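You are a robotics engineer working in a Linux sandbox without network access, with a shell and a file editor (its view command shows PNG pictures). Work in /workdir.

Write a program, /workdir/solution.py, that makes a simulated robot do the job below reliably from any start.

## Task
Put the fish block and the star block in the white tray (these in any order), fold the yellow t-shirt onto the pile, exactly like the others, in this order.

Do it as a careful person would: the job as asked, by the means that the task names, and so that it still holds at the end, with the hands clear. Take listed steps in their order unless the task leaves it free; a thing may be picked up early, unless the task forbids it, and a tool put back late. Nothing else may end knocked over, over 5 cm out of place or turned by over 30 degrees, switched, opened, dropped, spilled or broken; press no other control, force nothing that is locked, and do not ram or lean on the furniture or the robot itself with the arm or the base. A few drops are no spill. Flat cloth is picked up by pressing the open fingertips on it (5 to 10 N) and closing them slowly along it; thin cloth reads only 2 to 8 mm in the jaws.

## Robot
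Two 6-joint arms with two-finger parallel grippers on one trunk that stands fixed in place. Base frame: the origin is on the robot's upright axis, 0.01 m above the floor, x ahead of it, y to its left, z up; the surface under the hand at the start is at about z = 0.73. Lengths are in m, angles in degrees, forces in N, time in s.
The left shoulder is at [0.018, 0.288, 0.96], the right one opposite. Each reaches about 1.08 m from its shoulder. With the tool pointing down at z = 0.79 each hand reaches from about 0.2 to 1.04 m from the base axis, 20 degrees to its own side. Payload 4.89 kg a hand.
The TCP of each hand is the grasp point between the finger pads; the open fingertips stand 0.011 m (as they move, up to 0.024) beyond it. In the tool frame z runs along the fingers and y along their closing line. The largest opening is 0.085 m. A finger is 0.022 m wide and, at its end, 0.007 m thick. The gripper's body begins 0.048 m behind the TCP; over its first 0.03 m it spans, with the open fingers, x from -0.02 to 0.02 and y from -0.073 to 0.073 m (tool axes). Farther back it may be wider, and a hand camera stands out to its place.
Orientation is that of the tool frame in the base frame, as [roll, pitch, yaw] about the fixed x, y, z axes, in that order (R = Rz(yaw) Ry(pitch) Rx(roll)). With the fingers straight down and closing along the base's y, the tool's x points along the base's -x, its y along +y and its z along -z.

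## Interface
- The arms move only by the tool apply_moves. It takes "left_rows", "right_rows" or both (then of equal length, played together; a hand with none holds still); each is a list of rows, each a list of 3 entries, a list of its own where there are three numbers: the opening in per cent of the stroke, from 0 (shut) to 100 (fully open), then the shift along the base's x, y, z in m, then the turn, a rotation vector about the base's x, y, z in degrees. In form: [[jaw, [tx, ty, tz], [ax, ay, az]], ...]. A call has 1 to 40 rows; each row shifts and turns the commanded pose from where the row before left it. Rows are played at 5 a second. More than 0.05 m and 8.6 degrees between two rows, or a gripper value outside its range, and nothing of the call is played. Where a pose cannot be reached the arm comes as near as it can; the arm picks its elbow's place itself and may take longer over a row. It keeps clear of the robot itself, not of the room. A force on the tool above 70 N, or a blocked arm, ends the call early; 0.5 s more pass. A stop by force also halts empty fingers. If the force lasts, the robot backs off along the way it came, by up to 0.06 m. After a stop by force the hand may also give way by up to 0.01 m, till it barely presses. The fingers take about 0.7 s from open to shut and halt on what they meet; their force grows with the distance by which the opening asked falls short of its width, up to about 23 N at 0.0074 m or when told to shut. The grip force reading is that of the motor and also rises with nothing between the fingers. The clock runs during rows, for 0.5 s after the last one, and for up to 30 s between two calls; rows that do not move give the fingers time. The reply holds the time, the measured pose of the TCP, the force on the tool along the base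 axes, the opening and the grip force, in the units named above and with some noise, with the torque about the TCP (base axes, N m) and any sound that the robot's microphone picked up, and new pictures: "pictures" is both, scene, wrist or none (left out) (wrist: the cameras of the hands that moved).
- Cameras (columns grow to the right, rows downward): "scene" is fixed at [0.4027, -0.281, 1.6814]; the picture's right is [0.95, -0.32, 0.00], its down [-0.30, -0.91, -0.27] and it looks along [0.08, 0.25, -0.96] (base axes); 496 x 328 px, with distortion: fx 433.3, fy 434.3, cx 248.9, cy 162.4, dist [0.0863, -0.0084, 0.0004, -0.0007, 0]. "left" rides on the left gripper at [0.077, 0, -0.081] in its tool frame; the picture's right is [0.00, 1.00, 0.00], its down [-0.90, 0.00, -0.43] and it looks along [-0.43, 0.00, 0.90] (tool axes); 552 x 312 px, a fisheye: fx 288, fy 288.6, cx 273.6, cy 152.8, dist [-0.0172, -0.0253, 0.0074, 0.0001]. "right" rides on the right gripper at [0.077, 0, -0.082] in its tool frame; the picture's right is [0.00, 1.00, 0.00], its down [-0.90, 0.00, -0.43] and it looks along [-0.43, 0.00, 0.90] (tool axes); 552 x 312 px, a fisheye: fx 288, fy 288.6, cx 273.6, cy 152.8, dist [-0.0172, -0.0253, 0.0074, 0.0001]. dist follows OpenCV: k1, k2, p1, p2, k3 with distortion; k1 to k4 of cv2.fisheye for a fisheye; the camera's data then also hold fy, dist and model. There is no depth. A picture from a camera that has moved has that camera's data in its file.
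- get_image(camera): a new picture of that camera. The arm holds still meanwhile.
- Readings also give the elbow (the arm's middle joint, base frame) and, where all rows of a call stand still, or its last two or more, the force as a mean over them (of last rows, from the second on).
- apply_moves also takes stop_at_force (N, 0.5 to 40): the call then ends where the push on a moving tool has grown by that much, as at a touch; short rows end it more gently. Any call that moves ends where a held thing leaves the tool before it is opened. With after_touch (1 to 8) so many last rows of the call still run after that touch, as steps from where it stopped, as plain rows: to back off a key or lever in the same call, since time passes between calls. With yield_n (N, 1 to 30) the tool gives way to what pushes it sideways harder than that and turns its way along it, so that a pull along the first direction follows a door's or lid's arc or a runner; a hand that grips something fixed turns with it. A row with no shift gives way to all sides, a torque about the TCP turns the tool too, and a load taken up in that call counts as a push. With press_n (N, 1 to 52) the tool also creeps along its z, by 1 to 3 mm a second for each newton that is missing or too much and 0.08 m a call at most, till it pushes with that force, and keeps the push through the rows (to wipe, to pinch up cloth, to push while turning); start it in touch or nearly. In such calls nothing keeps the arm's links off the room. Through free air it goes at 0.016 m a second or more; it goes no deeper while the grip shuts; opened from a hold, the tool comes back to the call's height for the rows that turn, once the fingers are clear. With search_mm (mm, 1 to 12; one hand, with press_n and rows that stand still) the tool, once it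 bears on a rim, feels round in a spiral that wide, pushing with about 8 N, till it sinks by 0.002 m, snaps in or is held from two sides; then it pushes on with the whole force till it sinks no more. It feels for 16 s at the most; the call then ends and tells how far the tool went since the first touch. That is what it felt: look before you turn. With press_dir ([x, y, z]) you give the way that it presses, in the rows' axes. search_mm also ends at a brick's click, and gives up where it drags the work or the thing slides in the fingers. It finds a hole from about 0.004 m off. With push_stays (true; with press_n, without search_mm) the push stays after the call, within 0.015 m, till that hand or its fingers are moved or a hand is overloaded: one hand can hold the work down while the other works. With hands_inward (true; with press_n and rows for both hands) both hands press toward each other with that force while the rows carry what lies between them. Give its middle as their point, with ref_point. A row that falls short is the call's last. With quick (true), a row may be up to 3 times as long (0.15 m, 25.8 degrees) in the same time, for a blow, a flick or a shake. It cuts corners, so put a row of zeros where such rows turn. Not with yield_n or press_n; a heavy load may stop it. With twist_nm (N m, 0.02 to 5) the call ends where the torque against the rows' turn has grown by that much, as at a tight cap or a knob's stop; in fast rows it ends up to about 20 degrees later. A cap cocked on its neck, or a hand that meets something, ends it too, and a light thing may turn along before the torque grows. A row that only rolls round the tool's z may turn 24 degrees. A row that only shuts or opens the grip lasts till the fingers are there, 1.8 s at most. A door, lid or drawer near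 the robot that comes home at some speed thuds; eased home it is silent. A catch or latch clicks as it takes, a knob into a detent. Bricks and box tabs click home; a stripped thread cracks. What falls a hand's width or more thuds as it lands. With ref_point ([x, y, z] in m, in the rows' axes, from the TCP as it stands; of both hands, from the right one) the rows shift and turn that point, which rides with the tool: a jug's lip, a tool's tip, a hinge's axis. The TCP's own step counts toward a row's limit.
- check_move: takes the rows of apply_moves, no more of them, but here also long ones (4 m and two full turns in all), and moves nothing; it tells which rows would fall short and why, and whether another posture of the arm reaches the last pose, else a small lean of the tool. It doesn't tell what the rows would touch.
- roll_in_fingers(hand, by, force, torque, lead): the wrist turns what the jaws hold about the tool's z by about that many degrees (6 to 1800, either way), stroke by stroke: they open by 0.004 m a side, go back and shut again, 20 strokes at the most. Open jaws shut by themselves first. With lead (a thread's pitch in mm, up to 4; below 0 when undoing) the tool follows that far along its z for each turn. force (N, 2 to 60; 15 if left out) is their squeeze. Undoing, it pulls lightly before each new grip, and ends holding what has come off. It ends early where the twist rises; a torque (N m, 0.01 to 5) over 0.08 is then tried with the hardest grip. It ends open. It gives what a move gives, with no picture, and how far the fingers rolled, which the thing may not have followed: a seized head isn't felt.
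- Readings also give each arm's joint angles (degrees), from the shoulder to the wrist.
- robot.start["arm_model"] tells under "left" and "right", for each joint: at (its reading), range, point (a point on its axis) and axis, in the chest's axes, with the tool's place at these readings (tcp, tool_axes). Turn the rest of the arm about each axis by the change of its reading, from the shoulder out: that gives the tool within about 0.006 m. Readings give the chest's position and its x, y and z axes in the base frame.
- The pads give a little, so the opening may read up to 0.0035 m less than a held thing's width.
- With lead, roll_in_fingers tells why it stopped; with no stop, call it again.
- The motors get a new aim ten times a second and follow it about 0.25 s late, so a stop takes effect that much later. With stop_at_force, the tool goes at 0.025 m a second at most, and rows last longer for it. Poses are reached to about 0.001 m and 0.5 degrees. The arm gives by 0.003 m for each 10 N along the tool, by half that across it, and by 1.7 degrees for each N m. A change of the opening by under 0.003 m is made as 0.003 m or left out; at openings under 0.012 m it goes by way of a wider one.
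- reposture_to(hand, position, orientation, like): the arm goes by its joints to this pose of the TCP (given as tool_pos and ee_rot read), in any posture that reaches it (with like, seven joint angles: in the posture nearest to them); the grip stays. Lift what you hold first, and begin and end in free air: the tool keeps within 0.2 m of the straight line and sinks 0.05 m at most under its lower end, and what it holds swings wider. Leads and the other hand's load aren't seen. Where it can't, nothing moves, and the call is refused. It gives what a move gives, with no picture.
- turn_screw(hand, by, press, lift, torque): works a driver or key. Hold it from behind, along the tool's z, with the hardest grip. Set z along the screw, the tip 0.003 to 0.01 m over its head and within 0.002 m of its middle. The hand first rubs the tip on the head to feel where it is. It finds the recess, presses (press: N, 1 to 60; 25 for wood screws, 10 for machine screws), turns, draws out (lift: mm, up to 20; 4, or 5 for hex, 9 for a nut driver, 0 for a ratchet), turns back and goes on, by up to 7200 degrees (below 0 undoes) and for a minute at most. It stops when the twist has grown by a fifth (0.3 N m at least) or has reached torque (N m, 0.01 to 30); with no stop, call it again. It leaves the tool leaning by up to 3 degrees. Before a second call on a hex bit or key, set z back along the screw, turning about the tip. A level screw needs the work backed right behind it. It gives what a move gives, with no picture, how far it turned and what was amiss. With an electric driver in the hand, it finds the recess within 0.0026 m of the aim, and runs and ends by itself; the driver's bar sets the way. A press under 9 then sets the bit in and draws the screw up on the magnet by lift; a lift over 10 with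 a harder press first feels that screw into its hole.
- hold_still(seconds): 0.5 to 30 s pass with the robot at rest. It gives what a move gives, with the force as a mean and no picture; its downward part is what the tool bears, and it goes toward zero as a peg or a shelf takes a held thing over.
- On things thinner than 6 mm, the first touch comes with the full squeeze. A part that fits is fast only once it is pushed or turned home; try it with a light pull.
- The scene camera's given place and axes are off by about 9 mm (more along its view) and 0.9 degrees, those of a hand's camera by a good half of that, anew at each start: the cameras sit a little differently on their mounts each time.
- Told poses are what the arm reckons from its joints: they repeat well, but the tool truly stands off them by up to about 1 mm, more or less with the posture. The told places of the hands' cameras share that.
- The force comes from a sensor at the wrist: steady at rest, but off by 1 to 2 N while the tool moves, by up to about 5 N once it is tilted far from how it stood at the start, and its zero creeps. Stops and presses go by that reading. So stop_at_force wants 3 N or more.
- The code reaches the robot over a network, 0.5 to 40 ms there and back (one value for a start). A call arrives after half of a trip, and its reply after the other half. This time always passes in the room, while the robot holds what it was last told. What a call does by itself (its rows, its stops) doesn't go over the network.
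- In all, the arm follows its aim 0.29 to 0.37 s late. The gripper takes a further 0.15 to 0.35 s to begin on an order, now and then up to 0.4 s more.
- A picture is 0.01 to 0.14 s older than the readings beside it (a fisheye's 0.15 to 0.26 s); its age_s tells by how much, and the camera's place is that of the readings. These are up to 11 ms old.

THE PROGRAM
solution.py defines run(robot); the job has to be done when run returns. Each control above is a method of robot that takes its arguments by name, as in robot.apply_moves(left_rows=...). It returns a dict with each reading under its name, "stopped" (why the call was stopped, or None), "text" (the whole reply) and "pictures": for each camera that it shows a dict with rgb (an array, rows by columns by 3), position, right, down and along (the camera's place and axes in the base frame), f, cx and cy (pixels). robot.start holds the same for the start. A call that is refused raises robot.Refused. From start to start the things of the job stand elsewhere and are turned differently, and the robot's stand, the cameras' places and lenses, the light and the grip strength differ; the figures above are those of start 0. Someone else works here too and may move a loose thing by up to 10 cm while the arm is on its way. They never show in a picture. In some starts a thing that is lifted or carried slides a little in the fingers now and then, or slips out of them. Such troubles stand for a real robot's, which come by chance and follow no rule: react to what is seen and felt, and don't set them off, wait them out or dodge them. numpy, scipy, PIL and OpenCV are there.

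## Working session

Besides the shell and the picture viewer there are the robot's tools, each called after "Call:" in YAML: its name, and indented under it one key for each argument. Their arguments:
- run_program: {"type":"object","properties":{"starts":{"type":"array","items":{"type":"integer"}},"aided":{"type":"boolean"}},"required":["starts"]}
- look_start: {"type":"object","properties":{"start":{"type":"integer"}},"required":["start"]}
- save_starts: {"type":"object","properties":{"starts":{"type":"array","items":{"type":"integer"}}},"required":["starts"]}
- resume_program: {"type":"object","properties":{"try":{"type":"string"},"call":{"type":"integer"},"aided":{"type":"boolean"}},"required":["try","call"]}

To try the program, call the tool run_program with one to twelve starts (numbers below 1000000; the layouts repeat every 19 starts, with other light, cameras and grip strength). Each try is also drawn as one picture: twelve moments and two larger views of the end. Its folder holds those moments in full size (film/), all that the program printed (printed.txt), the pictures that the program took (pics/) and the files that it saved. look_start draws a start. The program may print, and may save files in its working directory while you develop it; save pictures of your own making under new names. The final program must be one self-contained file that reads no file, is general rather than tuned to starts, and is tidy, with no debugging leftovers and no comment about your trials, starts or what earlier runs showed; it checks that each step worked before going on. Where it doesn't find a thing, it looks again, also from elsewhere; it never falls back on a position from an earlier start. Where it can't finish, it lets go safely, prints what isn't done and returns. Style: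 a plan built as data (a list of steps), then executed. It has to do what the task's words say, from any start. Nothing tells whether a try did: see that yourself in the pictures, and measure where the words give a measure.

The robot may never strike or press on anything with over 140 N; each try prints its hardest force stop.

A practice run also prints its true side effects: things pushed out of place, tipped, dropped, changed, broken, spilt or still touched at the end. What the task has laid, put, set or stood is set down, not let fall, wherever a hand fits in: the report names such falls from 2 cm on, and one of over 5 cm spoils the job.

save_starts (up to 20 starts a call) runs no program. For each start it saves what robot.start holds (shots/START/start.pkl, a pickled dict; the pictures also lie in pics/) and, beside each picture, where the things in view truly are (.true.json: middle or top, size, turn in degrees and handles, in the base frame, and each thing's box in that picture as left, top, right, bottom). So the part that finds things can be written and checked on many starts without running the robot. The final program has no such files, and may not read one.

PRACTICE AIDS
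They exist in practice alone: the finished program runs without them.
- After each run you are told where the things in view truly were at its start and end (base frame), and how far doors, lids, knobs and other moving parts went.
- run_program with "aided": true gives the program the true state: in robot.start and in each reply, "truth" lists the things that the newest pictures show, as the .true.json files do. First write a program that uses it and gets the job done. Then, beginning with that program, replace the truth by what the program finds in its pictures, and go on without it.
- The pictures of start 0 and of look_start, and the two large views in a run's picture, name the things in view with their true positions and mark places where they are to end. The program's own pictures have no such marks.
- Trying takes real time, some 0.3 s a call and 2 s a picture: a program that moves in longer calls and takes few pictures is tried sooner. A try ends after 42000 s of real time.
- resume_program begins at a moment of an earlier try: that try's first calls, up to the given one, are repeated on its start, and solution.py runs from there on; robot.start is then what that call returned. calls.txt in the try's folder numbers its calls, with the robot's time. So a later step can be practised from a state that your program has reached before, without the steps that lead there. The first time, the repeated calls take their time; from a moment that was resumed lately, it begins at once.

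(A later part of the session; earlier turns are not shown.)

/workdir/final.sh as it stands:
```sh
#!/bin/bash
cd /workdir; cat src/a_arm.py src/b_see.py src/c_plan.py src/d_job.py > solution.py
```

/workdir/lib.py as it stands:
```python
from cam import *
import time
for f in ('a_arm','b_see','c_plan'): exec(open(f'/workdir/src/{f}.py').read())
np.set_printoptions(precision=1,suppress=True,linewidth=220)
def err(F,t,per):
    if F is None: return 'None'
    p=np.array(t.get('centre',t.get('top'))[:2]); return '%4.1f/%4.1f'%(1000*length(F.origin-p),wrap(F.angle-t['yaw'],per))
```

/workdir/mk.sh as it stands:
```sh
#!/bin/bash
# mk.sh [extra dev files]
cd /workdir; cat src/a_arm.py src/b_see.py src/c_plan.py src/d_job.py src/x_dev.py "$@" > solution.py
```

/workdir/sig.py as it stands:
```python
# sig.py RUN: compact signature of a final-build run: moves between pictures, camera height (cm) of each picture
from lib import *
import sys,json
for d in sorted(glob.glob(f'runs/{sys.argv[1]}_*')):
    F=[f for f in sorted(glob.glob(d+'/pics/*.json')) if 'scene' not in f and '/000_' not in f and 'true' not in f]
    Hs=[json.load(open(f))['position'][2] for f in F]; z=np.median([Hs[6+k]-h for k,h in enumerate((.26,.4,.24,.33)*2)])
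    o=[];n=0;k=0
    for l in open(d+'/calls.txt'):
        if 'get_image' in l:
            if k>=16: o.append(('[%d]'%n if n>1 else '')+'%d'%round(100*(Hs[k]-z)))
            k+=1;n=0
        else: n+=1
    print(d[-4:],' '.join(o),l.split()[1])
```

```bash
cd /workdir && ./mk.sh; (OMP_NUM_THREADS=1 python -u fake.py; WORLDS=worlds_rand.pkl OMP_NUM_THREADS=1 python -u fake.py) > view/rand.txt 2>&1; ./final.sh; wc -l view/rand.txt; grep -E 'Not done|GAP|IMPOSS|Error' view/rand.txt | cut -c1-230
```

```text
91 view/rand.txt
3 gap 0.061 t 70 Not done: make room for folding: the pile is beyond the reach of both hands.
48 gap 0.212 t 68 Not done: make room for folding: the pile is beyond the reach of both hands.
29 gap 0.195 t 72 Not done: make room for folding: the pile is beyond the reach of both hands.
10022 gap 0.027 t 71 Not done: make room for folding: there is no room on the table where both hands can fold.
20064 gap 0.084 t 69 Not done: make room for folding: the pile is beyond the reach of both hands.
30072 gap 0.036 t 51 Not done: put the star block in the white tray: no hand can take the block to a free place in the tray.
```

```bash
cd /workdir && ./final.sh; diff view/sol043.py solution.py; awk 'length>120' solution.py; python -c "import solution"; cp solution.py view/sol045.py
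```

```text
137c137,138
<         swing = bearing(out) - INWARD[hand] * np.degrees(np.arcsin(np.minimum(1, 0.134 / length(out))))
---
>         self.radius = length(out)
>         swing = bearing(out) - INWARD[hand] * np.degrees(np.arcsin(np.minimum(1, 0.134 / self.radius)))
146c147
<         """Within the joints' ranges and clear of the trunk."""
---
>         """Within the joints' ranges, and clear of the trunk and the shoulder."""
149c150
<                 & (roll < 168) & (self.tcp[..., 0] > 0.28))
---
>                 & (roll < 168) & (self.tcp[..., 0] > 0.25) & (self.radius > 0.24))
837c838
<         lean = inward * np.interp(arm_distances(cuff).min(), (0.3, 0.42), (-5.0, 15.0))
---
>         lean = inward * np.interp(arm_distances(cuff).min(), (0.24, 0.3, 0.42), (-20.0, -5.0, 15.0))
930c931
< CREASE, DOCK_BEHIND_CREASE = 0.18, 0.15
---
> CREASE, DOCK_BEHIND_CREASE, FARTHEST_GRIP = 0.18, 0.15, 1.075
986c987
<     free = np.flatnonzero((room.min((1, 2)) > tightest) & (reach.max(-1) < 1.075))
---
>     free = np.flatnonzero((room.min((1, 2)) > tightest) & (reach.max(-1) < FARTHEST_GRIP))
1072c1073
<              + IMPOSSIBLE * ((room < 0.03) | (reach > 0.99)))
---
>              + 10 * (reach > 0.99) + IMPOSSIBLE * ((room < 0.03) | (reach > 1.03)))
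1081a1083,1084
>     if arm_distances(stock.frame.at(np.array(stock.grips)[:, XY])).min() > FARTHEST_GRIP:
>         raise Trouble("the pile is beyond the reach of both hands")
1319c1322,1325
<         arms.go({hand: way[0], **self.out_of_way(hand, track)}, self.z + 0.11, 0.15)
---
>         try:
>             arms.go({hand: way[0], **self.out_of_way(hand, track)}, self.z + 0.11, 0.15)
>         except NoWay:
>             return False
```

Call:
run_program:
  starts: [22,72,40,64,48]

```text
start 22: the program ran to its end; ended at 321 s after 174 calls; force stops 0; side effects: none; picture: runs/045_start22/film.png
truly, at the start (base frame, m): fish block middle [0.528, -0.237, 0.746], turned 159.0 degrees; white tray top [0.453, -0.369, 0.737], turned 173.0 degrees; star block middle [0.44, -0.234, 0.746], turned 173.0 degrees; yellow t-shirt middle [0.382, -0.554, 0.766], its own corners (two of the hem, then the upper outer ends) [[0.371, -0.453, 0.736], [0.349, -0.542, 0.734], [0.297, -0.607, 0.737], [0.483, -0.541, 0.734]], the middle of its top edge [0.402, -0.655, 0.743], 23% lying open; boat block middle [0.405, -0.398, 0.75], turned 173.0 degrees; print block tray middle [0.453, -0.369, 0.738], turned 173.0 degrees
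truly, at the end (base frame, m): fish block middle [0.499, -0.338, 0.75], turned 173.0 degrees; white tray top [0.453, -0.366, 0.737], turned 173.0 degrees; star block middle [0.415, -0.328, 0.75], turned 173.0 degrees; yellow t-shirt middle [1.018, -0.354, 0.79], its own corners (two of the hem, then the upper outer ends) [[1.017, -0.438, 0.785], [0.965, -0.418, 0.791], [0.991, -0.35, 0.784], [1.018, -0.375, 0.79]], the middle of its top edge [0.978, -0.442, 0.779], 28% lying open; boat block middle [0.404, -0.395, 0.75], turned 173.0 degrees; print block tray middle [0.453, -0.366, 0.738], turned 173.0 degrees

start 72: the program ran to its end; ended at 293 s after 159 calls; force stops 0; side effects: none; picture: runs/045_start72/film.png
truly, at the start (base frame, m): fish block middle [0.443, 0.259, 0.747], turned 180.0 degrees; white tray top [0.415, 0.126, 0.737], turned -173.0 degrees; star block middle [0.34, 0.256, 0.747], turned -175.0 degrees; yellow t-shirt middle [0.387, -0.091, 0.767], its own corners (two of the hem, then the upper outer ends) [[0.358, 0.007, 0.736], [0.352, -0.085, 0.734], [0.314, -0.158, 0.737], [0.484, -0.059, 0.734]], the middle of its top edge [0.426, -0.186, 0.744], 23% lying open; boat block middle [0.374, 0.085, 0.751], turned -173.0 degrees; print block tray middle [0.415, 0.126, 0.738], turned -173.0 degrees
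truly, at the end (base frame, m): fish block middle [0.453, 0.163, 0.751], turned -174.0 degrees; white tray top [0.414, 0.126, 0.737], turned -174.0 degrees; star block middle [0.367, 0.154, 0.751], turned -174.0 degrees; print block tray middle [0.414, 0.126, 0.738], turned -174.0 degrees; boat block middle [0.372, 0.087, 0.751], turned -174.0 degrees

start 40: the program ran to its end; ended at 290 s after 159 calls; force stops 0; side effects: none; picture: runs/045_start40/film.png
truly, at the start (base frame, m): fish block middle [0.632, 0.133, 0.748], turned -122.0 degrees; white tray top [0.734, 0.051, 0.739], turned -124.0 degrees; star block middle [0.575, 0.047, 0.748], turned -133.0 degrees; yellow t-shirt middle [0.885, -0.113, 0.768], its own corners (two of the hem, then the upper outer ends) [[0.783, -0.107, 0.738], [0.868, -0.144, 0.736], [0.922, -0.205, 0.738], [0.889, -0.012, 0.735]], the middle of its top edge [0.988, -0.11, 0.745], 23% lying open; boat block middle [0.737, -0.006, 0.752], turned -124.0 degrees; folded yellow t-shirt middle [0.882, 0.575, 0.769], turned -113.0 degrees; folded yellow t-shirt middle [0.881, 0.575, 0.748], turned -114.0 degrees; stock tray middle [0.882, 0.572, 0.74], turned -114.0 degrees; print block tray middle [0.734, 0.051, 0.74], turned -124.0 degrees
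truly, at the end (base frame, m): fish block middle [0.731, 0.104, 0.752], turned -125.0 degrees; white tray top [0.734, 0.05, 0.739], turned -124.0 degrees; star block middle [0.682, 0.033, 0.752], turned -125.0 degrees; yellow t-shirt middle [0.873, 0.579, 0.793], its own corners (two of the hem, then the upper outer ends) [[0.926, 0.609, 0.795], [0.929, 0.51, 0.791], [0.876, 0.558, 0.784], [0.913, 0.615, 0.788]], the middle of its top edge [0.955, 0.53, 0.782], 28% lying open

start 64: the program ran to its end; ended at 327 s after 177 calls; force stops 0; side effects: none; picture: runs/045_start64/film.png
truly, at the start (base frame, m): fish block middle [0.571, 0.464, 0.746], turned 169.0 degrees; white tray top [0.535, 0.338, 0.736], turned 178.0 degrees; star block middle [0.473, 0.5, 0.746], turned 151.0 degrees; yellow t-shirt middle [0.532, 0.138, 0.766], its own corners (two of the hem, then the upper outer ends) [[0.504, 0.236, 0.736], [0.497, 0.144, 0.734], [0.457, 0.072, 0.736], [0.629, 0.168, 0.733]], the middle of its top edge [0.568, 0.042, 0.743], 23% lying open; boat block middle [0.488, 0.305, 0.75], turned 178.0 degrees; print block tray middle [0.535, 0.338, 0.738], turned 178.0 degrees
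truly, at the end (base frame, m): fish block middle [0.582, 0.368, 0.75], turned 176.0 degrees; white tray top [0.536, 0.339, 0.736], turned 177.0 degrees; star block middle [0.494, 0.375, 0.75], turned 177.0 degrees; yellow t-shirt middle [1.173, 0.292, 0.789], its own corners (two of the hem, then the upper outer ends) [[1.215, 0.221, 0.787], [1.151, 0.218, 0.787], [1.13, 0.262, 0.786], [1.214, 0.267, 0.786]], the middle of its top edge [1.177, 0.193, 0.779], 29% lying open; boat block middle [0.49, 0.306, 0.75], turned 177.0 degrees; print block tray middle [0.536, 0.339, 0.738], turned 177.0 degrees

start 48: the program ran to its end; ended at 83 s after 63 calls; force stops 0; side effects: none; picture: runs/045_start48/film.png
truly, at the start (base frame, m): fish block middle [0.774, 0.356, 0.753], turned -150.0 degrees; white tray top [0.779, 0.219, 0.744], turned -175.0 degrees; star block middle [0.679, 0.333, 0.753], turned -179.0 degrees; yellow t-shirt middle [0.689, 0.004, 0.773], its own corners (two of the hem, then the upper outer ends) [[0.661, 0.102, 0.743], [0.654, 0.01, 0.741], [0.614, -0.062, 0.743], [0.786, 0.034, 0.74]], the middle of its top edge [0.725, -0.093, 0.75], 23% lying open; boat block middle [0.736, 0.18, 0.757], turned -175.0 degrees; print block tray middle [0.779, 0.219, 0.745], turned -175.0 degrees
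truly, at the end (base frame, m): fish block middle [0.82, 0.254, 0.757], turned -175.0 degrees; white tray top [0.779, 0.219, 0.744], turned -175.0 degrees; star block middle [0.732, 0.247, 0.757], turned -175.0 degrees; yellow t-shirt middle [0.689, 0.004, 0.773], its own corners (two of the hem, then the upper outer ends) [[0.661, 0.102, 0.743], [0.654, 0.01, 0.741], [0.614, -0.062, 0.743], [0.786, 0.034, 0.74]], the middle of its top edge [0.725, -0.093, 0.75], 23% lying open
Not done: make room for folding: the pile is beyond the reach of both hands.
Not done: spread the shirt.
Not done: lay the shirt flat.
Not done: fold the first side in.
Not done: fold the second side in.
Not done: fold the shirt across.
Not done: slide the pile near.
Not done: lay the shirt on the pile.
Not done: check that the shirt lies like the others.
Not done: check that the blocks are still in the tray.
```

```bash
cd /workdir && cmp solution.py view/sol045.py && echo same; OMP_NUM_THREADS=1 python sig.py 045 | cut -c1-260; OMP_NUM_THREADS=1 python t25.py 045 2>/dev/null; OMP_NUM_THREADS=1 python chk.py 045 -e
```

```text
same
rt22 36 30 24 [4]30 24 [7]30 30 24 [7]30 42 30 [6]30 42 [5]42 42 [5]46 46 [5]46 46 [5]46 46 [5]45 46 [5]38 35 36 [6]35 36 36 36 [5]40 40 36 36 [6]36 36 30 [6]30 30 321.0
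rt40 36 30 24 [7]30 30 24 [7]30 42 30 [6]30 42 [5]46 46 [5]46 46 [5]46 46 [5]46 46 [5]38 36 36 [6]36 36 36 36 [5]40 40 36 36 [6]36 36 30 [6]30 30 289.7
rt48 36 30 24 [7]30 30 24 [7]30 42 30 83.2
rt64 36 30 24 [7]30 30 24 [7]30 42 30 [6]30 42 [5]46 46 [5]46 46 [5]46 46 [5]46 46 [5]38 36 36 [6]36 36 [6]36 36 36 36 [5]40 40 36 36 [6]36 36 [6]36 36 30 [6]30 30 327.2
rt72 36 30 24 [7]30 30 24 [7]30 42 30 [6]30 42 [5]46 46 [5]46 46 [5]46 46 [5]46 46 [5]38 36 36 [6]36 36 36 36 [5]40 40 36 36 [6]36 36 30 [6]30 30 292.8
first flat strip gap1 gap2 pkstar star slope collar | boxangle out(front rear l r)
045_22      -1    5    5   76   88   -1    4    9   17   -1   10    1    5    3
045_40      -1    9    2   79   82   -2    1    3    6    1   11    1    1    2
045_64       1   -2    3   84   89    0   -0   -4   -7   -2    7    3    4    3
045_72      -1    1  -10   92   72   -7   -5    4    2   -1    8    1    6    3
mean      -0.5  3.4  0.1 82.5 82.8 -2.3 -0.2  3.0  4.5 -0.8  8.8  1.4  4.0  2.8
sd         0.9  4.4  6.0  6.0  6.8  2.7  3.0  4.7  8.7  1.1  1.4  1.1  1.9  0.5
22 rear,side,front,side [-5.  1.  3.  5.] size [197. 186.] | at home [-4.  0.  5.  7.]
40 rear,side,front,side [-2. -5.  2. -0.] size [200. 175.] | at home [-4.  0.  3. -2.]
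48 no stack
64 rear,side,front,side [-3.  6.  5.  3.] size [201. 190.] | at home [-2.  6.  3.  9.]
72 rear,side,front,side [-4.  3.  1.  3.] size [196. 186.] | at home [-3.  4.  1.  4.]
```

View /workdir/view/z.png

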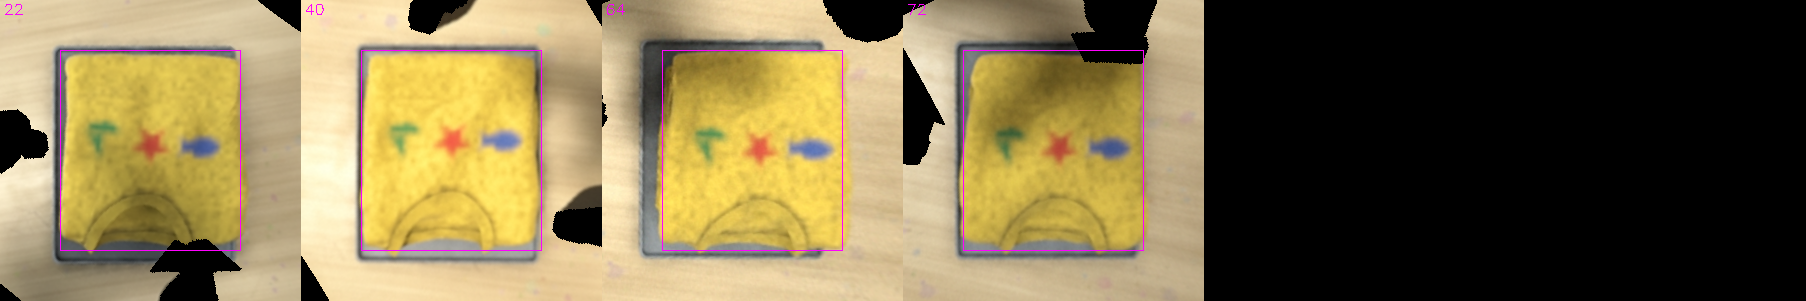

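Call:
run_program:
  starts: [1060,1061,1062,1063,1064,1065,1066,1067,1068,1069,1070,1071]

```text
start 1060: the program ran to its end; ended at 301 s after 159 calls; force stops 0; side effects: none; picture: runs/046_start1060/film.png
truly, at the start (base frame, m): fish block middle [0.735, 0.254, 0.759], turned 135.0 degrees; white tray top [0.621, 0.18, 0.75], turned 142.0 degrees; star block middle [0.66, 0.325, 0.759], turned 140.0 degrees; yellow t-shirt middle [0.449, 0.047, 0.779], its own corners (two of the hem, then the upper outer ends) [[0.497, 0.136, 0.749], [0.428, 0.075, 0.747], [0.349, 0.051, 0.75], [0.539, 0.0, 0.747]], the middle of its top edge [0.408, -0.048, 0.756], 23% lying open; boat block middle [0.564, 0.181, 0.763], turned 142.0 degrees; print block tray middle [0.621, 0.18, 0.751], turned 142.0 degrees
truly, at the end (base frame, m): fish block middle [0.675, 0.18, 0.763], turned 142.0 degrees; white tray top [0.622, 0.181, 0.75], turned 142.0 degrees; star block middle [0.609, 0.233, 0.763], turned 142.0 degrees; yellow t-shirt middle [1.108, -0.216, 0.802], its own corners (two of the hem, then the upper outer ends) [[1.108, -0.297, 0.792], [1.067, -0.246, 0.799], [1.035, -0.251, 0.792], [1.078, -0.244, 0.813]], the middle of its top edge [1.065, -0.312, 0.785], 30% lying open; boat block middle [0.565, 0.181, 0.763], turned 142.0 degrees; print block tray middle [0.622, 0.181, 0.751], turned 142.0 degrees

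start 1061: the program ran to its end; ended at 309 s after 163 calls; force stops 0; side effects: none; picture: runs/046_start1061/film.png
truly, at the start (base frame, m): fish block middle [0.701, -0.001, 0.759], turned 117.0 degrees; white tray top [0.586, -0.071, 0.749], turned 132.0 degrees; star block middle [0.649, 0.058, 0.759], turned 140.0 degrees; yellow t-shirt middle [0.452, -0.237, 0.779], its own corners (two of the hem, then the upper outer ends) [[0.5, -0.148, 0.748], [0.431, -0.209, 0.747], [0.352, -0.232, 0.749], [0.542, -0.284, 0.746]], the middle of its top edge [0.411, -0.332, 0.756], 23% lying open; boat block middle [0.53, -0.061, 0.763], turned 132.0 degrees; print block tray middle [0.586, -0.071, 0.751], turned 132.0 degrees; folded yellow t-shirt middle [1.014, -0.528, 0.78], turned 134.0 degrees
truly, at the end (base frame, m): fish block middle [0.642, -0.083, 0.763], turned 132.0 degrees; white tray top [0.589, -0.071, 0.749], turned 132.0 degrees; star block middle [0.585, -0.016, 0.763], turned 132.0 degrees; yellow t-shirt middle [1.014, -0.52, 0.803], its own corners (two of the hem, then the upper outer ends) [[0.979, -0.601, 0.801], [0.933, -0.535, 0.811], [0.974, -0.5, 0.805], [1.033, -0.543, 0.799]], the middle of its top edge [0.938, -0.574, 0.794], 27% lying open

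start 1062: the program ran to its end; ended at 293 s after 159 calls; force stops 0; side effects: none; picture: runs/046_start1062/film.png
truly, at the start (base frame, m): fish block middle [0.677, 0.146, 0.756], turned -145.0 degrees; white tray top [0.73, 0.015, 0.746], turned -136.0 degrees; star block middle [0.582, 0.076, 0.756], turned -149.0 degrees; yellow t-shirt middle [0.85, -0.146, 0.776], its own corners (two of the hem, then the upper outer ends) [[0.767, -0.087, 0.745], [0.82, -0.164, 0.743], [0.834, -0.244, 0.746], [0.907, -0.062, 0.743]], the middle of its top edge [0.94, -0.198, 0.753], 23% lying open; boat block middle [0.722, -0.042, 0.76], turned -136.0 degrees; print block tray middle [0.73, 0.015, 0.747], turned -136.0 degrees
truly, at the end (base frame, m): fish block middle [0.739, 0.069, 0.76], turned -136.0 degrees; white tray top [0.731, 0.013, 0.746], turned -136.0 degrees; star block middle [0.677, 0.007, 0.76], turned -136.0 degrees; yellow t-shirt middle [1.098, 0.418, 0.801], its own corners (two of the hem, then the upper outer ends) [[1.15, 0.36, 0.798], [1.093, 0.335, 0.8], [1.041, 0.38, 0.797], [1.139, 0.406, 0.795]], the middle of its top edge [1.122, 0.328, 0.788], 27% lying open

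start 1063: the program ran to its end; ended at 290 s after 159 calls; force stops 0; side effects: none; picture: runs/046_start1063/film.png
truly, at the start (base frame, m): fish block middle [0.699, -0.028, 0.754], turned 143.0 degrees; white tray top [0.571, -0.066, 0.744], turned 133.0 degrees; star block middle [0.634, 0.042, 0.754], turned 135.0 degrees; yellow t-shirt middle [0.448, -0.243, 0.774], its own corners (two of the hem, then the upper outer ends) [[0.495, -0.152, 0.744], [0.426, -0.214, 0.742], [0.348, -0.239, 0.744], [0.538, -0.288, 0.741]], the middle of its top edge [0.408, -0.338, 0.751], 23% lying open; boat block middle [0.515, -0.058, 0.758], turned 133.0 degrees; print block tray middle [0.571, -0.066, 0.746], turned 133.0 degrees; folded yellow t-shirt middle [0.971, -0.551, 0.775], turned 155.0 degrees
truly, at the end (base frame, m): fish block middle [0.621, -0.074, 0.758], turned 133.0 degrees; white tray top [0.57, -0.066, 0.744], turned 133.0 degrees; star block middle [0.564, -0.011, 0.758], turned 133.0 degrees; yellow t-shirt middle [0.968, -0.541, 0.798], its own corners (two of the hem, then the upper outer ends) [[0.958, -0.618, 0.794], [0.91, -0.59, 0.793], [0.89, -0.54, 0.802], [0.965, -0.557, 0.799]], the middle of its top edge [0.928, -0.631, 0.787], 28% lying open

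start 1064: the program ran to its end; ended at 302 s after 159 calls; force stops 0; side effects: none; picture: runs/046_start1064/film.png
truly, at the start (base frame, m): fish block middle [0.74, -0.066, 0.747], turned 130.0 degrees; white tray top [0.607, -0.126, 0.737], turned 135.0 degrees; star block middle [0.65, 0.019, 0.747], turned 164.0 degrees; yellow t-shirt middle [0.457, -0.282, 0.767], its own corners (two of the hem, then the upper outer ends) [[0.508, -0.193, 0.737], [0.437, -0.253, 0.735], [0.357, -0.274, 0.737], [0.546, -0.331, 0.734]], the middle of its top edge [0.413, -0.375, 0.744], 23% lying open; boat block middle [0.551, -0.119, 0.751], turned 135.0 degrees; print block tray middle [0.607, -0.126, 0.739], turned 135.0 degrees
truly, at the end (base frame, m): fish block middle [0.661, -0.133, 0.751], turned 135.0 degrees; white tray top [0.606, -0.125, 0.737], turned 135.0 degrees; star block middle [0.596, -0.069, 0.751], turned 135.0 degrees; yellow t-shirt middle [1.035, -0.508, 0.792], its own corners (two of the hem, then the upper outer ends) [[0.968, -0.57, 0.792], [0.946, -0.498, 0.792], [1.017, -0.465, 0.787], [1.039, -0.54, 0.792]], the middle of its top edge [0.95, -0.549, 0.783], 27% lying open; boat block middle [0.549, -0.118, 0.751], turned 135.0 degrees

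start 1065: the program ran to its end; ended at 298 s after 159 calls; force stops 0; side effects: none; picture: runs/046_start1065/film.png
truly, at the start (base frame, m): fish block middle [0.659, 0.144, 0.751], turned -140.0 degrees; white tray top [0.731, 0.049, 0.742], turned -144.0 degrees; star block middle [0.573, 0.113, 0.751], turned -146.0 degrees; yellow t-shirt middle [0.815, -0.163, 0.771], its own corners (two of the hem, then the upper outer ends) [[0.732, -0.103, 0.741], [0.784, -0.18, 0.739], [0.798, -0.261, 0.741], [0.872, -0.079, 0.738]], the middle of its top edge [0.904, -0.215, 0.748], 23% lying open; print block tray middle [0.731, 0.049, 0.743], turned -144.0 degrees; boat block middle [0.715, -0.006, 0.755], turned -144.0 degrees
truly, at the end (base frame, m): fish block middle [0.679, 0.049, 0.755], turned -144.0 degrees; white tray top [0.734, 0.048, 0.742], turned -144.0 degrees; star block middle [0.749, 0.1, 0.755], turned -144.0 degrees; yellow t-shirt middle [1.068, 0.488, 0.795], its own corners (two of the hem, then the upper outer ends) [[1.14, 0.502, 0.8], [1.13, 0.433, 0.796], [1.047, 0.434, 0.791], [1.1, 0.456, 0.795]], the middle of its top edge [1.153, 0.443, 0.786], 28% lying open

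start 1066: the program ran to its end; ended at 294 s after 159 calls; force stops 0; side effects: none; picture: runs/046_start1066/film.png
truly, at the start (base frame, m): fish block middle [0.632, 0.133, 0.759], turned -122.0 degrees; white tray top [0.734, 0.051, 0.749], turned -124.0 degrees; star block middle [0.575, 0.047, 0.759], turned -133.0 degrees; yellow t-shirt middle [0.885, -0.113, 0.779], its own corners (two of the hem, then the upper outer ends) [[0.783, -0.107, 0.748], [0.868, -0.144, 0.747], [0.922, -0.205, 0.749], [0.889, -0.012, 0.746]], the middle of its top edge [0.988, -0.11, 0.756], 23% lying open; boat block middle [0.737, -0.006, 0.763], turned -124.0 degrees; print block tray middle [0.734, 0.051, 0.751], turned -124.0 degrees
truly, at the end (base frame, m): fish block middle [0.731, 0.102, 0.763], turned -123.0 degrees; white tray top [0.735, 0.049, 0.749], turned -124.0 degrees; star block middle [0.683, 0.032, 0.763], turned -124.0 degrees; yellow t-shirt middle [0.875, 0.575, 0.803], its own corners (two of the hem, then the upper outer ends) [[0.965, 0.618, 0.81], [0.932, 0.492, 0.809], [0.887, 0.557, 0.794], [0.879, 0.61, 0.801]], the middle of its top edge [0.954, 0.539, 0.797], 27% lying open

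start 1067: the program ran to its end; ended at 94 s after 70 calls; force stops 0; side effects: none; picture: runs/046_start1067/film.png
truly, at the start (base frame, m): fish block middle [0.746, -0.515, 0.749], turned 159.0 degrees; white tray top [0.672, -0.647, 0.739], turned 173.0 degrees; star block middle [0.658, -0.512, 0.749], turned 173.0 degrees; yellow t-shirt middle [0.601, -0.832, 0.768], its own corners (two of the hem, then the upper outer ends) [[0.59, -0.731, 0.738], [0.567, -0.82, 0.736], [0.516, -0.885, 0.739], [0.701, -0.819, 0.736]], the middle of its top edge [0.621, -0.933, 0.745], 23% lying open; boat block middle [0.623, -0.676, 0.753], turned 173.0 degrees; print block tray middle [0.672, -0.647, 0.74], turned 173.0 degrees
truly, at the end (base frame, m): fish block middle [0.719, -0.619, 0.753], turned 173.0 degrees; white tray top [0.672, -0.647, 0.739], turned 173.0 degrees; star block middle [0.633, -0.61, 0.753], turned 173.0 degrees; yellow t-shirt middle [0.601, -0.832, 0.768], its own corners (two of the hem, then the upper outer ends) [[0.59, -0.731, 0.738], [0.567, -0.82, 0.736], [0.516, -0.885, 0.739], [0.701, -0.819, 0.736]], the middle of its top edge [0.621, -0.933, 0.745], 23% lying open; boat block middle [0.623, -0.676, 0.753], turned 173.0 degrees; print block tray middle [0.672, -0.647, 0.74], turned 173.0 degrees
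Not done: make room for folding: the pile is beyond the reach of both hands.
Not done: spread the shirt.
Not done: lay the shirt flat.
Not done: fold the first side in.
Not done: fold the second side in.
Not done: fold the shirt across.
Not done: slide the pile near.
Not done: lay the shirt on the pile.
Not done: check that the shirt lies like the others.
Not done: check that the blocks are still in the tray.

start 1068: the program ran to its end; ended at 299 s after 159 calls; force stops 0; side effects: none; picture: runs/046_start1068/film.png
truly, at the start (base frame, m): fish block middle [0.638, 0.094, 0.755], turned -116.0 degrees; white tray top [0.757, 0.036, 0.745], turned -120.0 degrees; star block middle [0.586, 0.017, 0.755], turned -107.0 degrees; yellow t-shirt middle [0.875, -0.159, 0.775], its own corners (two of the hem, then the upper outer ends) [[0.779, -0.125, 0.744], [0.85, -0.184, 0.743], [0.886, -0.258, 0.745], [0.907, -0.062, 0.742]], the middle of its top edge [0.975, -0.184, 0.752], 23% lying open
truly, at the end (base frame, m): fish block middle [0.693, 0.015, 0.759], turned -116.0 degrees; white tray top [0.754, 0.035, 0.745], turned -120.0 degrees; star block middle [0.746, 0.086, 0.759], turned -119.0 degrees; yellow t-shirt middle [1.038, 0.522, 0.8], its own corners (two of the hem, then the upper outer ends) [[1.102, 0.565, 0.805], [1.096, 0.477, 0.806], [1.021, 0.473, 0.8], [1.061, 0.548, 0.803]], the middle of its top edge [1.13, 0.508, 0.792], 27% lying open

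start 1069: the program ran to its end; ended at 298 s after 159 calls; force stops 0; side effects: none; picture: runs/046_start1069/film.png
truly, at the start (base frame, m): fish block middle [0.512, 0.181, 0.746], turned 179.0 degrees; white tray top [0.47, 0.035, 0.736], turned -179.0 degrees; star block middle [0.383, 0.163, 0.746], turned 156.0 degrees; yellow t-shirt middle [0.469, -0.171, 0.766], its own corners (two of the hem, then the upper outer ends) [[0.438, -0.074, 0.735], [0.434, -0.166, 0.733], [0.397, -0.24, 0.736], [0.565, -0.137, 0.733]], the middle of its top edge [0.51, -0.266, 0.743], 23% lying open; print block tray middle [0.47, 0.035, 0.737], turned -179.0 degrees; boat block middle [0.426, -0.001, 0.75], turned -179.0 degrees
truly, at the end (base frame, m): fish block middle [0.511, 0.07, 0.75], turned -178.0 degrees; white tray top [0.47, 0.036, 0.736], turned -179.0 degrees; star block middle [0.426, 0.069, 0.75], turned -179.0 degrees; yellow t-shirt middle [1.012, 0.1, 0.79], its own corners (two of the hem, then the upper outer ends) [[1.056, 0.038, 0.787], [1.009, 0.03, 0.789], [0.976, 0.059, 0.785], [1.046, 0.101, 0.785]], the middle of its top edge [1.045, 0.006, 0.778], 28% lying open

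start 1070: the program ran to its end; ended at 310 s after 167 calls; force stops 0; side effects: none; picture: runs/046_start1070/film.png
truly, at the start (base frame, m): fish block middle [0.58, -0.216, 0.761], turned 171.0 degrees; white tray top [0.569, -0.343, 0.751], turned -174.0 degrees; star block middle [0.495, -0.207, 0.761], turned -165.0 degrees; yellow t-shirt middle [0.528, -0.561, 0.781], its own corners (two of the hem, then the upper outer ends) [[0.494, -0.465, 0.75], [0.493, -0.557, 0.749], [0.457, -0.632, 0.751], [0.623, -0.526, 0.748]], the middle of its top edge [0.57, -0.655, 0.758], 23% lying open; boat block middle [0.527, -0.383, 0.765], turned -174.0 degrees; print block tray middle [0.569, -0.343, 0.753], turned -174.0 degrees
truly, at the end (base frame, m): fish block middle [0.61, -0.307, 0.765], turned -174.0 degrees; white tray top [0.571, -0.345, 0.751], turned -174.0 degrees; star block middle [0.524, -0.317, 0.765], turned -174.0 degrees; yellow t-shirt middle [1.084, -0.221, 0.806], its own corners (two of the hem, then the upper outer ends) [[1.169, -0.25, 0.815], [1.09, -0.307, 0.802], [1.063, -0.257, 0.801], [1.113, -0.216, 0.8]], the middle of its top edge [1.136, -0.296, 0.795], 28% lying open; boat block middle [0.53, -0.385, 0.765], turned -174.0 degrees; print block tray middle [0.571, -0.345, 0.753], turned -174.0 degrees

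start 1071: the program ran to its end; ended at 300 s after 159 calls; force stops 0; side effects: none; picture: runs/046_start1071/film.png
truly, at the start (base frame, m): fish block middle [0.732, -0.076, 0.749], turned 124.0 degrees; white tray top [0.617, -0.139, 0.739], turned 133.0 degrees; star block middle [0.688, 0.019, 0.749], turned 106.0 degrees; yellow t-shirt middle [0.474, -0.278, 0.769], its own corners (two of the hem, then the upper outer ends) [[0.523, -0.189, 0.738], [0.453, -0.249, 0.737], [0.374, -0.271, 0.739], [0.563, -0.326, 0.736]], the middle of its top edge [0.431, -0.372, 0.746], 23% lying open; boat block middle [0.561, -0.129, 0.753], turned 133.0 degrees; print block tray middle [0.617, -0.139, 0.741], turned 133.0 degrees
truly, at the end (base frame, m): fish block middle [0.674, -0.146, 0.753], turned 133.0 degrees; white tray top [0.62, -0.137, 0.739], turned 132.0 degrees; star block middle [0.616, -0.082, 0.753], turned 132.0 degrees; yellow t-shirt middle [1.038, -0.625, 0.793], its own corners (two of the hem, then the upper outer ends) [[1.019, -0.708, 0.795], [0.967, -0.661, 0.796], [0.987, -0.611, 0.789], [1.047, -0.662, 0.799]], the middle of its top edge [0.974, -0.695, 0.781], 27% lying open; boat block middle [0.564, -0.128, 0.753], turned 132.0 degrees
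```

```bash
cd /workdir; cmp solution.py view/sol045.py && echo same; OMP_NUM_THREADS=1 python sig.py 046
```

```text
same
1060 36 30 24 [7]30 30 24 [7]30 42 30 [6]30 42 [5]46 46 [5]45 46 [5]45 46 [5]46 46 [5]37 36 36 [6]35 36 35 35 [5]40 40 35 36 [6]36 36 29 [6]30 30 301.3
1061 36 30 24 [7]30 30 24 [7]30 42 30 [6]30 42 [5]46 46 [5]46 46 [5]46 46 [5]46 46 [5]38 36 36 [6]36 36 36 36 [5]40 40 36 36 [6]36 36 42 42 30 [6]30 30 308.8
1062 36 30 24 [7]30 30 24 [7]30 42 30 [6]30 42 [5]46 46 [5]46 46 [5]46 46 [5]46 46 [5]38 36 36 [6]36 36 36 36 [5]40 40 36 36 [6]36 36 30 [6]30 30 292.8
1063 36 30 24 [7]30 30 24 [7]30 42 30 [6]30 42 [5]46 46 [5]46 46 [5]46 46 [5]46 46 [5]38 36 36 [6]36 36 36 36 [5]40 40 36 36 [6]36 36 30 [6]30 30 290.5
1064 36 30 24 [7]30 30 24 [7]30 42 30 [6]30 42 [5]46 46 [5]46 46 [5]46 46 [5]46 46 [5]38 36 36 [6]36 36 36 36 [5]40 40 36 36 [6]36 36 30 [6]30 30 302.2
1065 36 30 24 [7]30 30 24 [7]30 42 30 [6]30 42 [5]46 46 [5]46 46 [5]46 46 [5]46 46 [5]38 36 36 [6]36 36 36 36 [5]40 40 36 36 [6]36 36 30 [6]30 30 297.8
1066 36 30 24 [7]30 30 24 [7]30 42 30 [6]30 42 [5]46 46 [5]46 46 [5]46 46 [5]46 46 [5]38 36 36 [6]36 36 36 36 [5]40 40 36 36 [6]36 36 30 [6]30 30 294.4
1067 36 30 24 [7]30 30 24 [4]30 24 [7]30 42 30 93.5
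1068 36 30 24 [7]30 30 24 [7]30 42 30 [6]30 42 [5]46 46 [5]46 46 [5]46 46 [5]46 46 [5]38 36 36 [6]36 36 36 36 [5]40 40 36 36 [6]36 36 30 [6]30 30 299.3
1069 36 30 24 [7]30 30 24 [7]30 42 30 [6]30 42 [5]46 46 [5]46 46 [5]46 46 [5]46 46 [5]38 36 36 [6]36 36 36 36 [5]40 40 36 36 [6]36 36 30 [6]30 30 297.9
1070 36 30 24 [7]30 30 24 [7]30 42 30 [6]30 42 [5]42 42 [5]46 46 [5]46 46 [5]46 46 [5]46 46 [5]38 36 36 [6]36 36 36 36 [5]40 40 36 36 [6]36 36 30 [6]30 30 309.9
1071 36 30 24 [7]30 30 24 [7]30 42 30 [6]30 42 [5]46 46 [5]46 46 [5]46 46 [5]46 46 [5]38 36 36 [6]36 36 36 36 [5]40 40 36 36 [6]36 36 30 [6]30 30 300.2
```

```bash
cd /workdir; OMP_NUM_THREADS=1 python t25.py 046; OMP_NUM_THREADS=1 python chk.py 046
```

```text
first flat strip gap1 gap2 pkstar star slope collar | boxangle out(front rear l r)
046_1060     1  -14   -0   83   80  nan    2   -3   -3   -2    7    2    7    4
046_1061    -1    4    1   78   80    4    3    8   15   -3   12    2    2    4
046_1062    -1    5    2   75   78   -1    4    5   12    2    6    2    9    3
046_1063    -1    5    2   80   82   -7   -6    1   -4   -1    7    1    2    3
046_1064    -1    4   -8   86   70   -5   -7    1   -5    2   10    1    5    2
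046_1065    -1    5    5   75   86    2    8    7   19    0    9    1    5    3
046_1066    -1    5    4   73   82    2   -4    1   -3    1    7    2    4    7
046_1068    -1    6   -0   83   82   -3   -3    5    5    2    7    2    6    3
046_1069    -1    1   -3   83   78    1   -7    2   -3    0    8    1    3    5
046_1070    -1    1    0   84   85   -0   -5    5    2   -3    6    1    6    5
046_1071    -1   -2    2   79   82    1   -0    2    3    0    8    1    4    2
mean      -0.8  1.9  0.4 79.7 80.5 -0.7 -1.4  3.1  3.5 -0.2  8.0  1.3  4.9  3.6
sd         0.6  5.4  3.4  4.0  4.0  3.2  4.7  3.1  8.2  1.8  1.8  0.5  2.0  1.5
1060 rear,side,front,side [0. 2. 9. 3.] size [208. 184.] | at home [ 1.  5. 13.  4.]
1061! rear,side,front,side [-6.  8.  6. -4.] size [199. 184.] | at home [-7.  7.  7. -4.]
1062 rear,side,front,side [-3. -6.  3.  3.] size [198. 177.] | at home [-3. -2.  4.  9.]
1063 rear,side,front,side [-4.  2.  1. -3.] size [196. 179.] | at home [-2.  2.  1. -2.]
1064 rear,side,front,side [-1. -6.  2.  7.] size [200. 181.] | at home [ 2. -8.  0. 10.]
1065 rear,side,front,side [-4.  2.  0.  1.] size [196. 183.] | at home [-4.  1.  3.  5.]
1066 rear,side,front,side [-5. 11. -5. -0.] size [189. 190.] | at home [-5. 11. -3.  1.]
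1067 no stack
1068 rear,side,front,side [-6.  0.  2.  4.] size [195. 185.] | at home [-6. -1.  4.  7.]
1069 rear,side,front,side [-2. -1.  0. -4.] size [197. 175.] | at home [-2. -3.  0. -1.]
1070 rear,side,front,side [-1. 11. -4. -5.] size [194. 186.] | at home [ 1.  9. -2.  3.]
1071 rear,side,front,side [-6. -1.  1.  1.] size [193. 180.] | at home [-3. -3.  2.  3.]/workdir/t25.py:11: RuntimeWarning: Mean of empty slice.
  return [p.local[m&ins].mean(0) for m in((b>.05)&(r<-.05),r>.5,(r<-.15)&(b<-.25))]
numpy/_core/_methods.py:136: RuntimeWarning: invalid value encountered in divide
  ret = um.true_divide(
```

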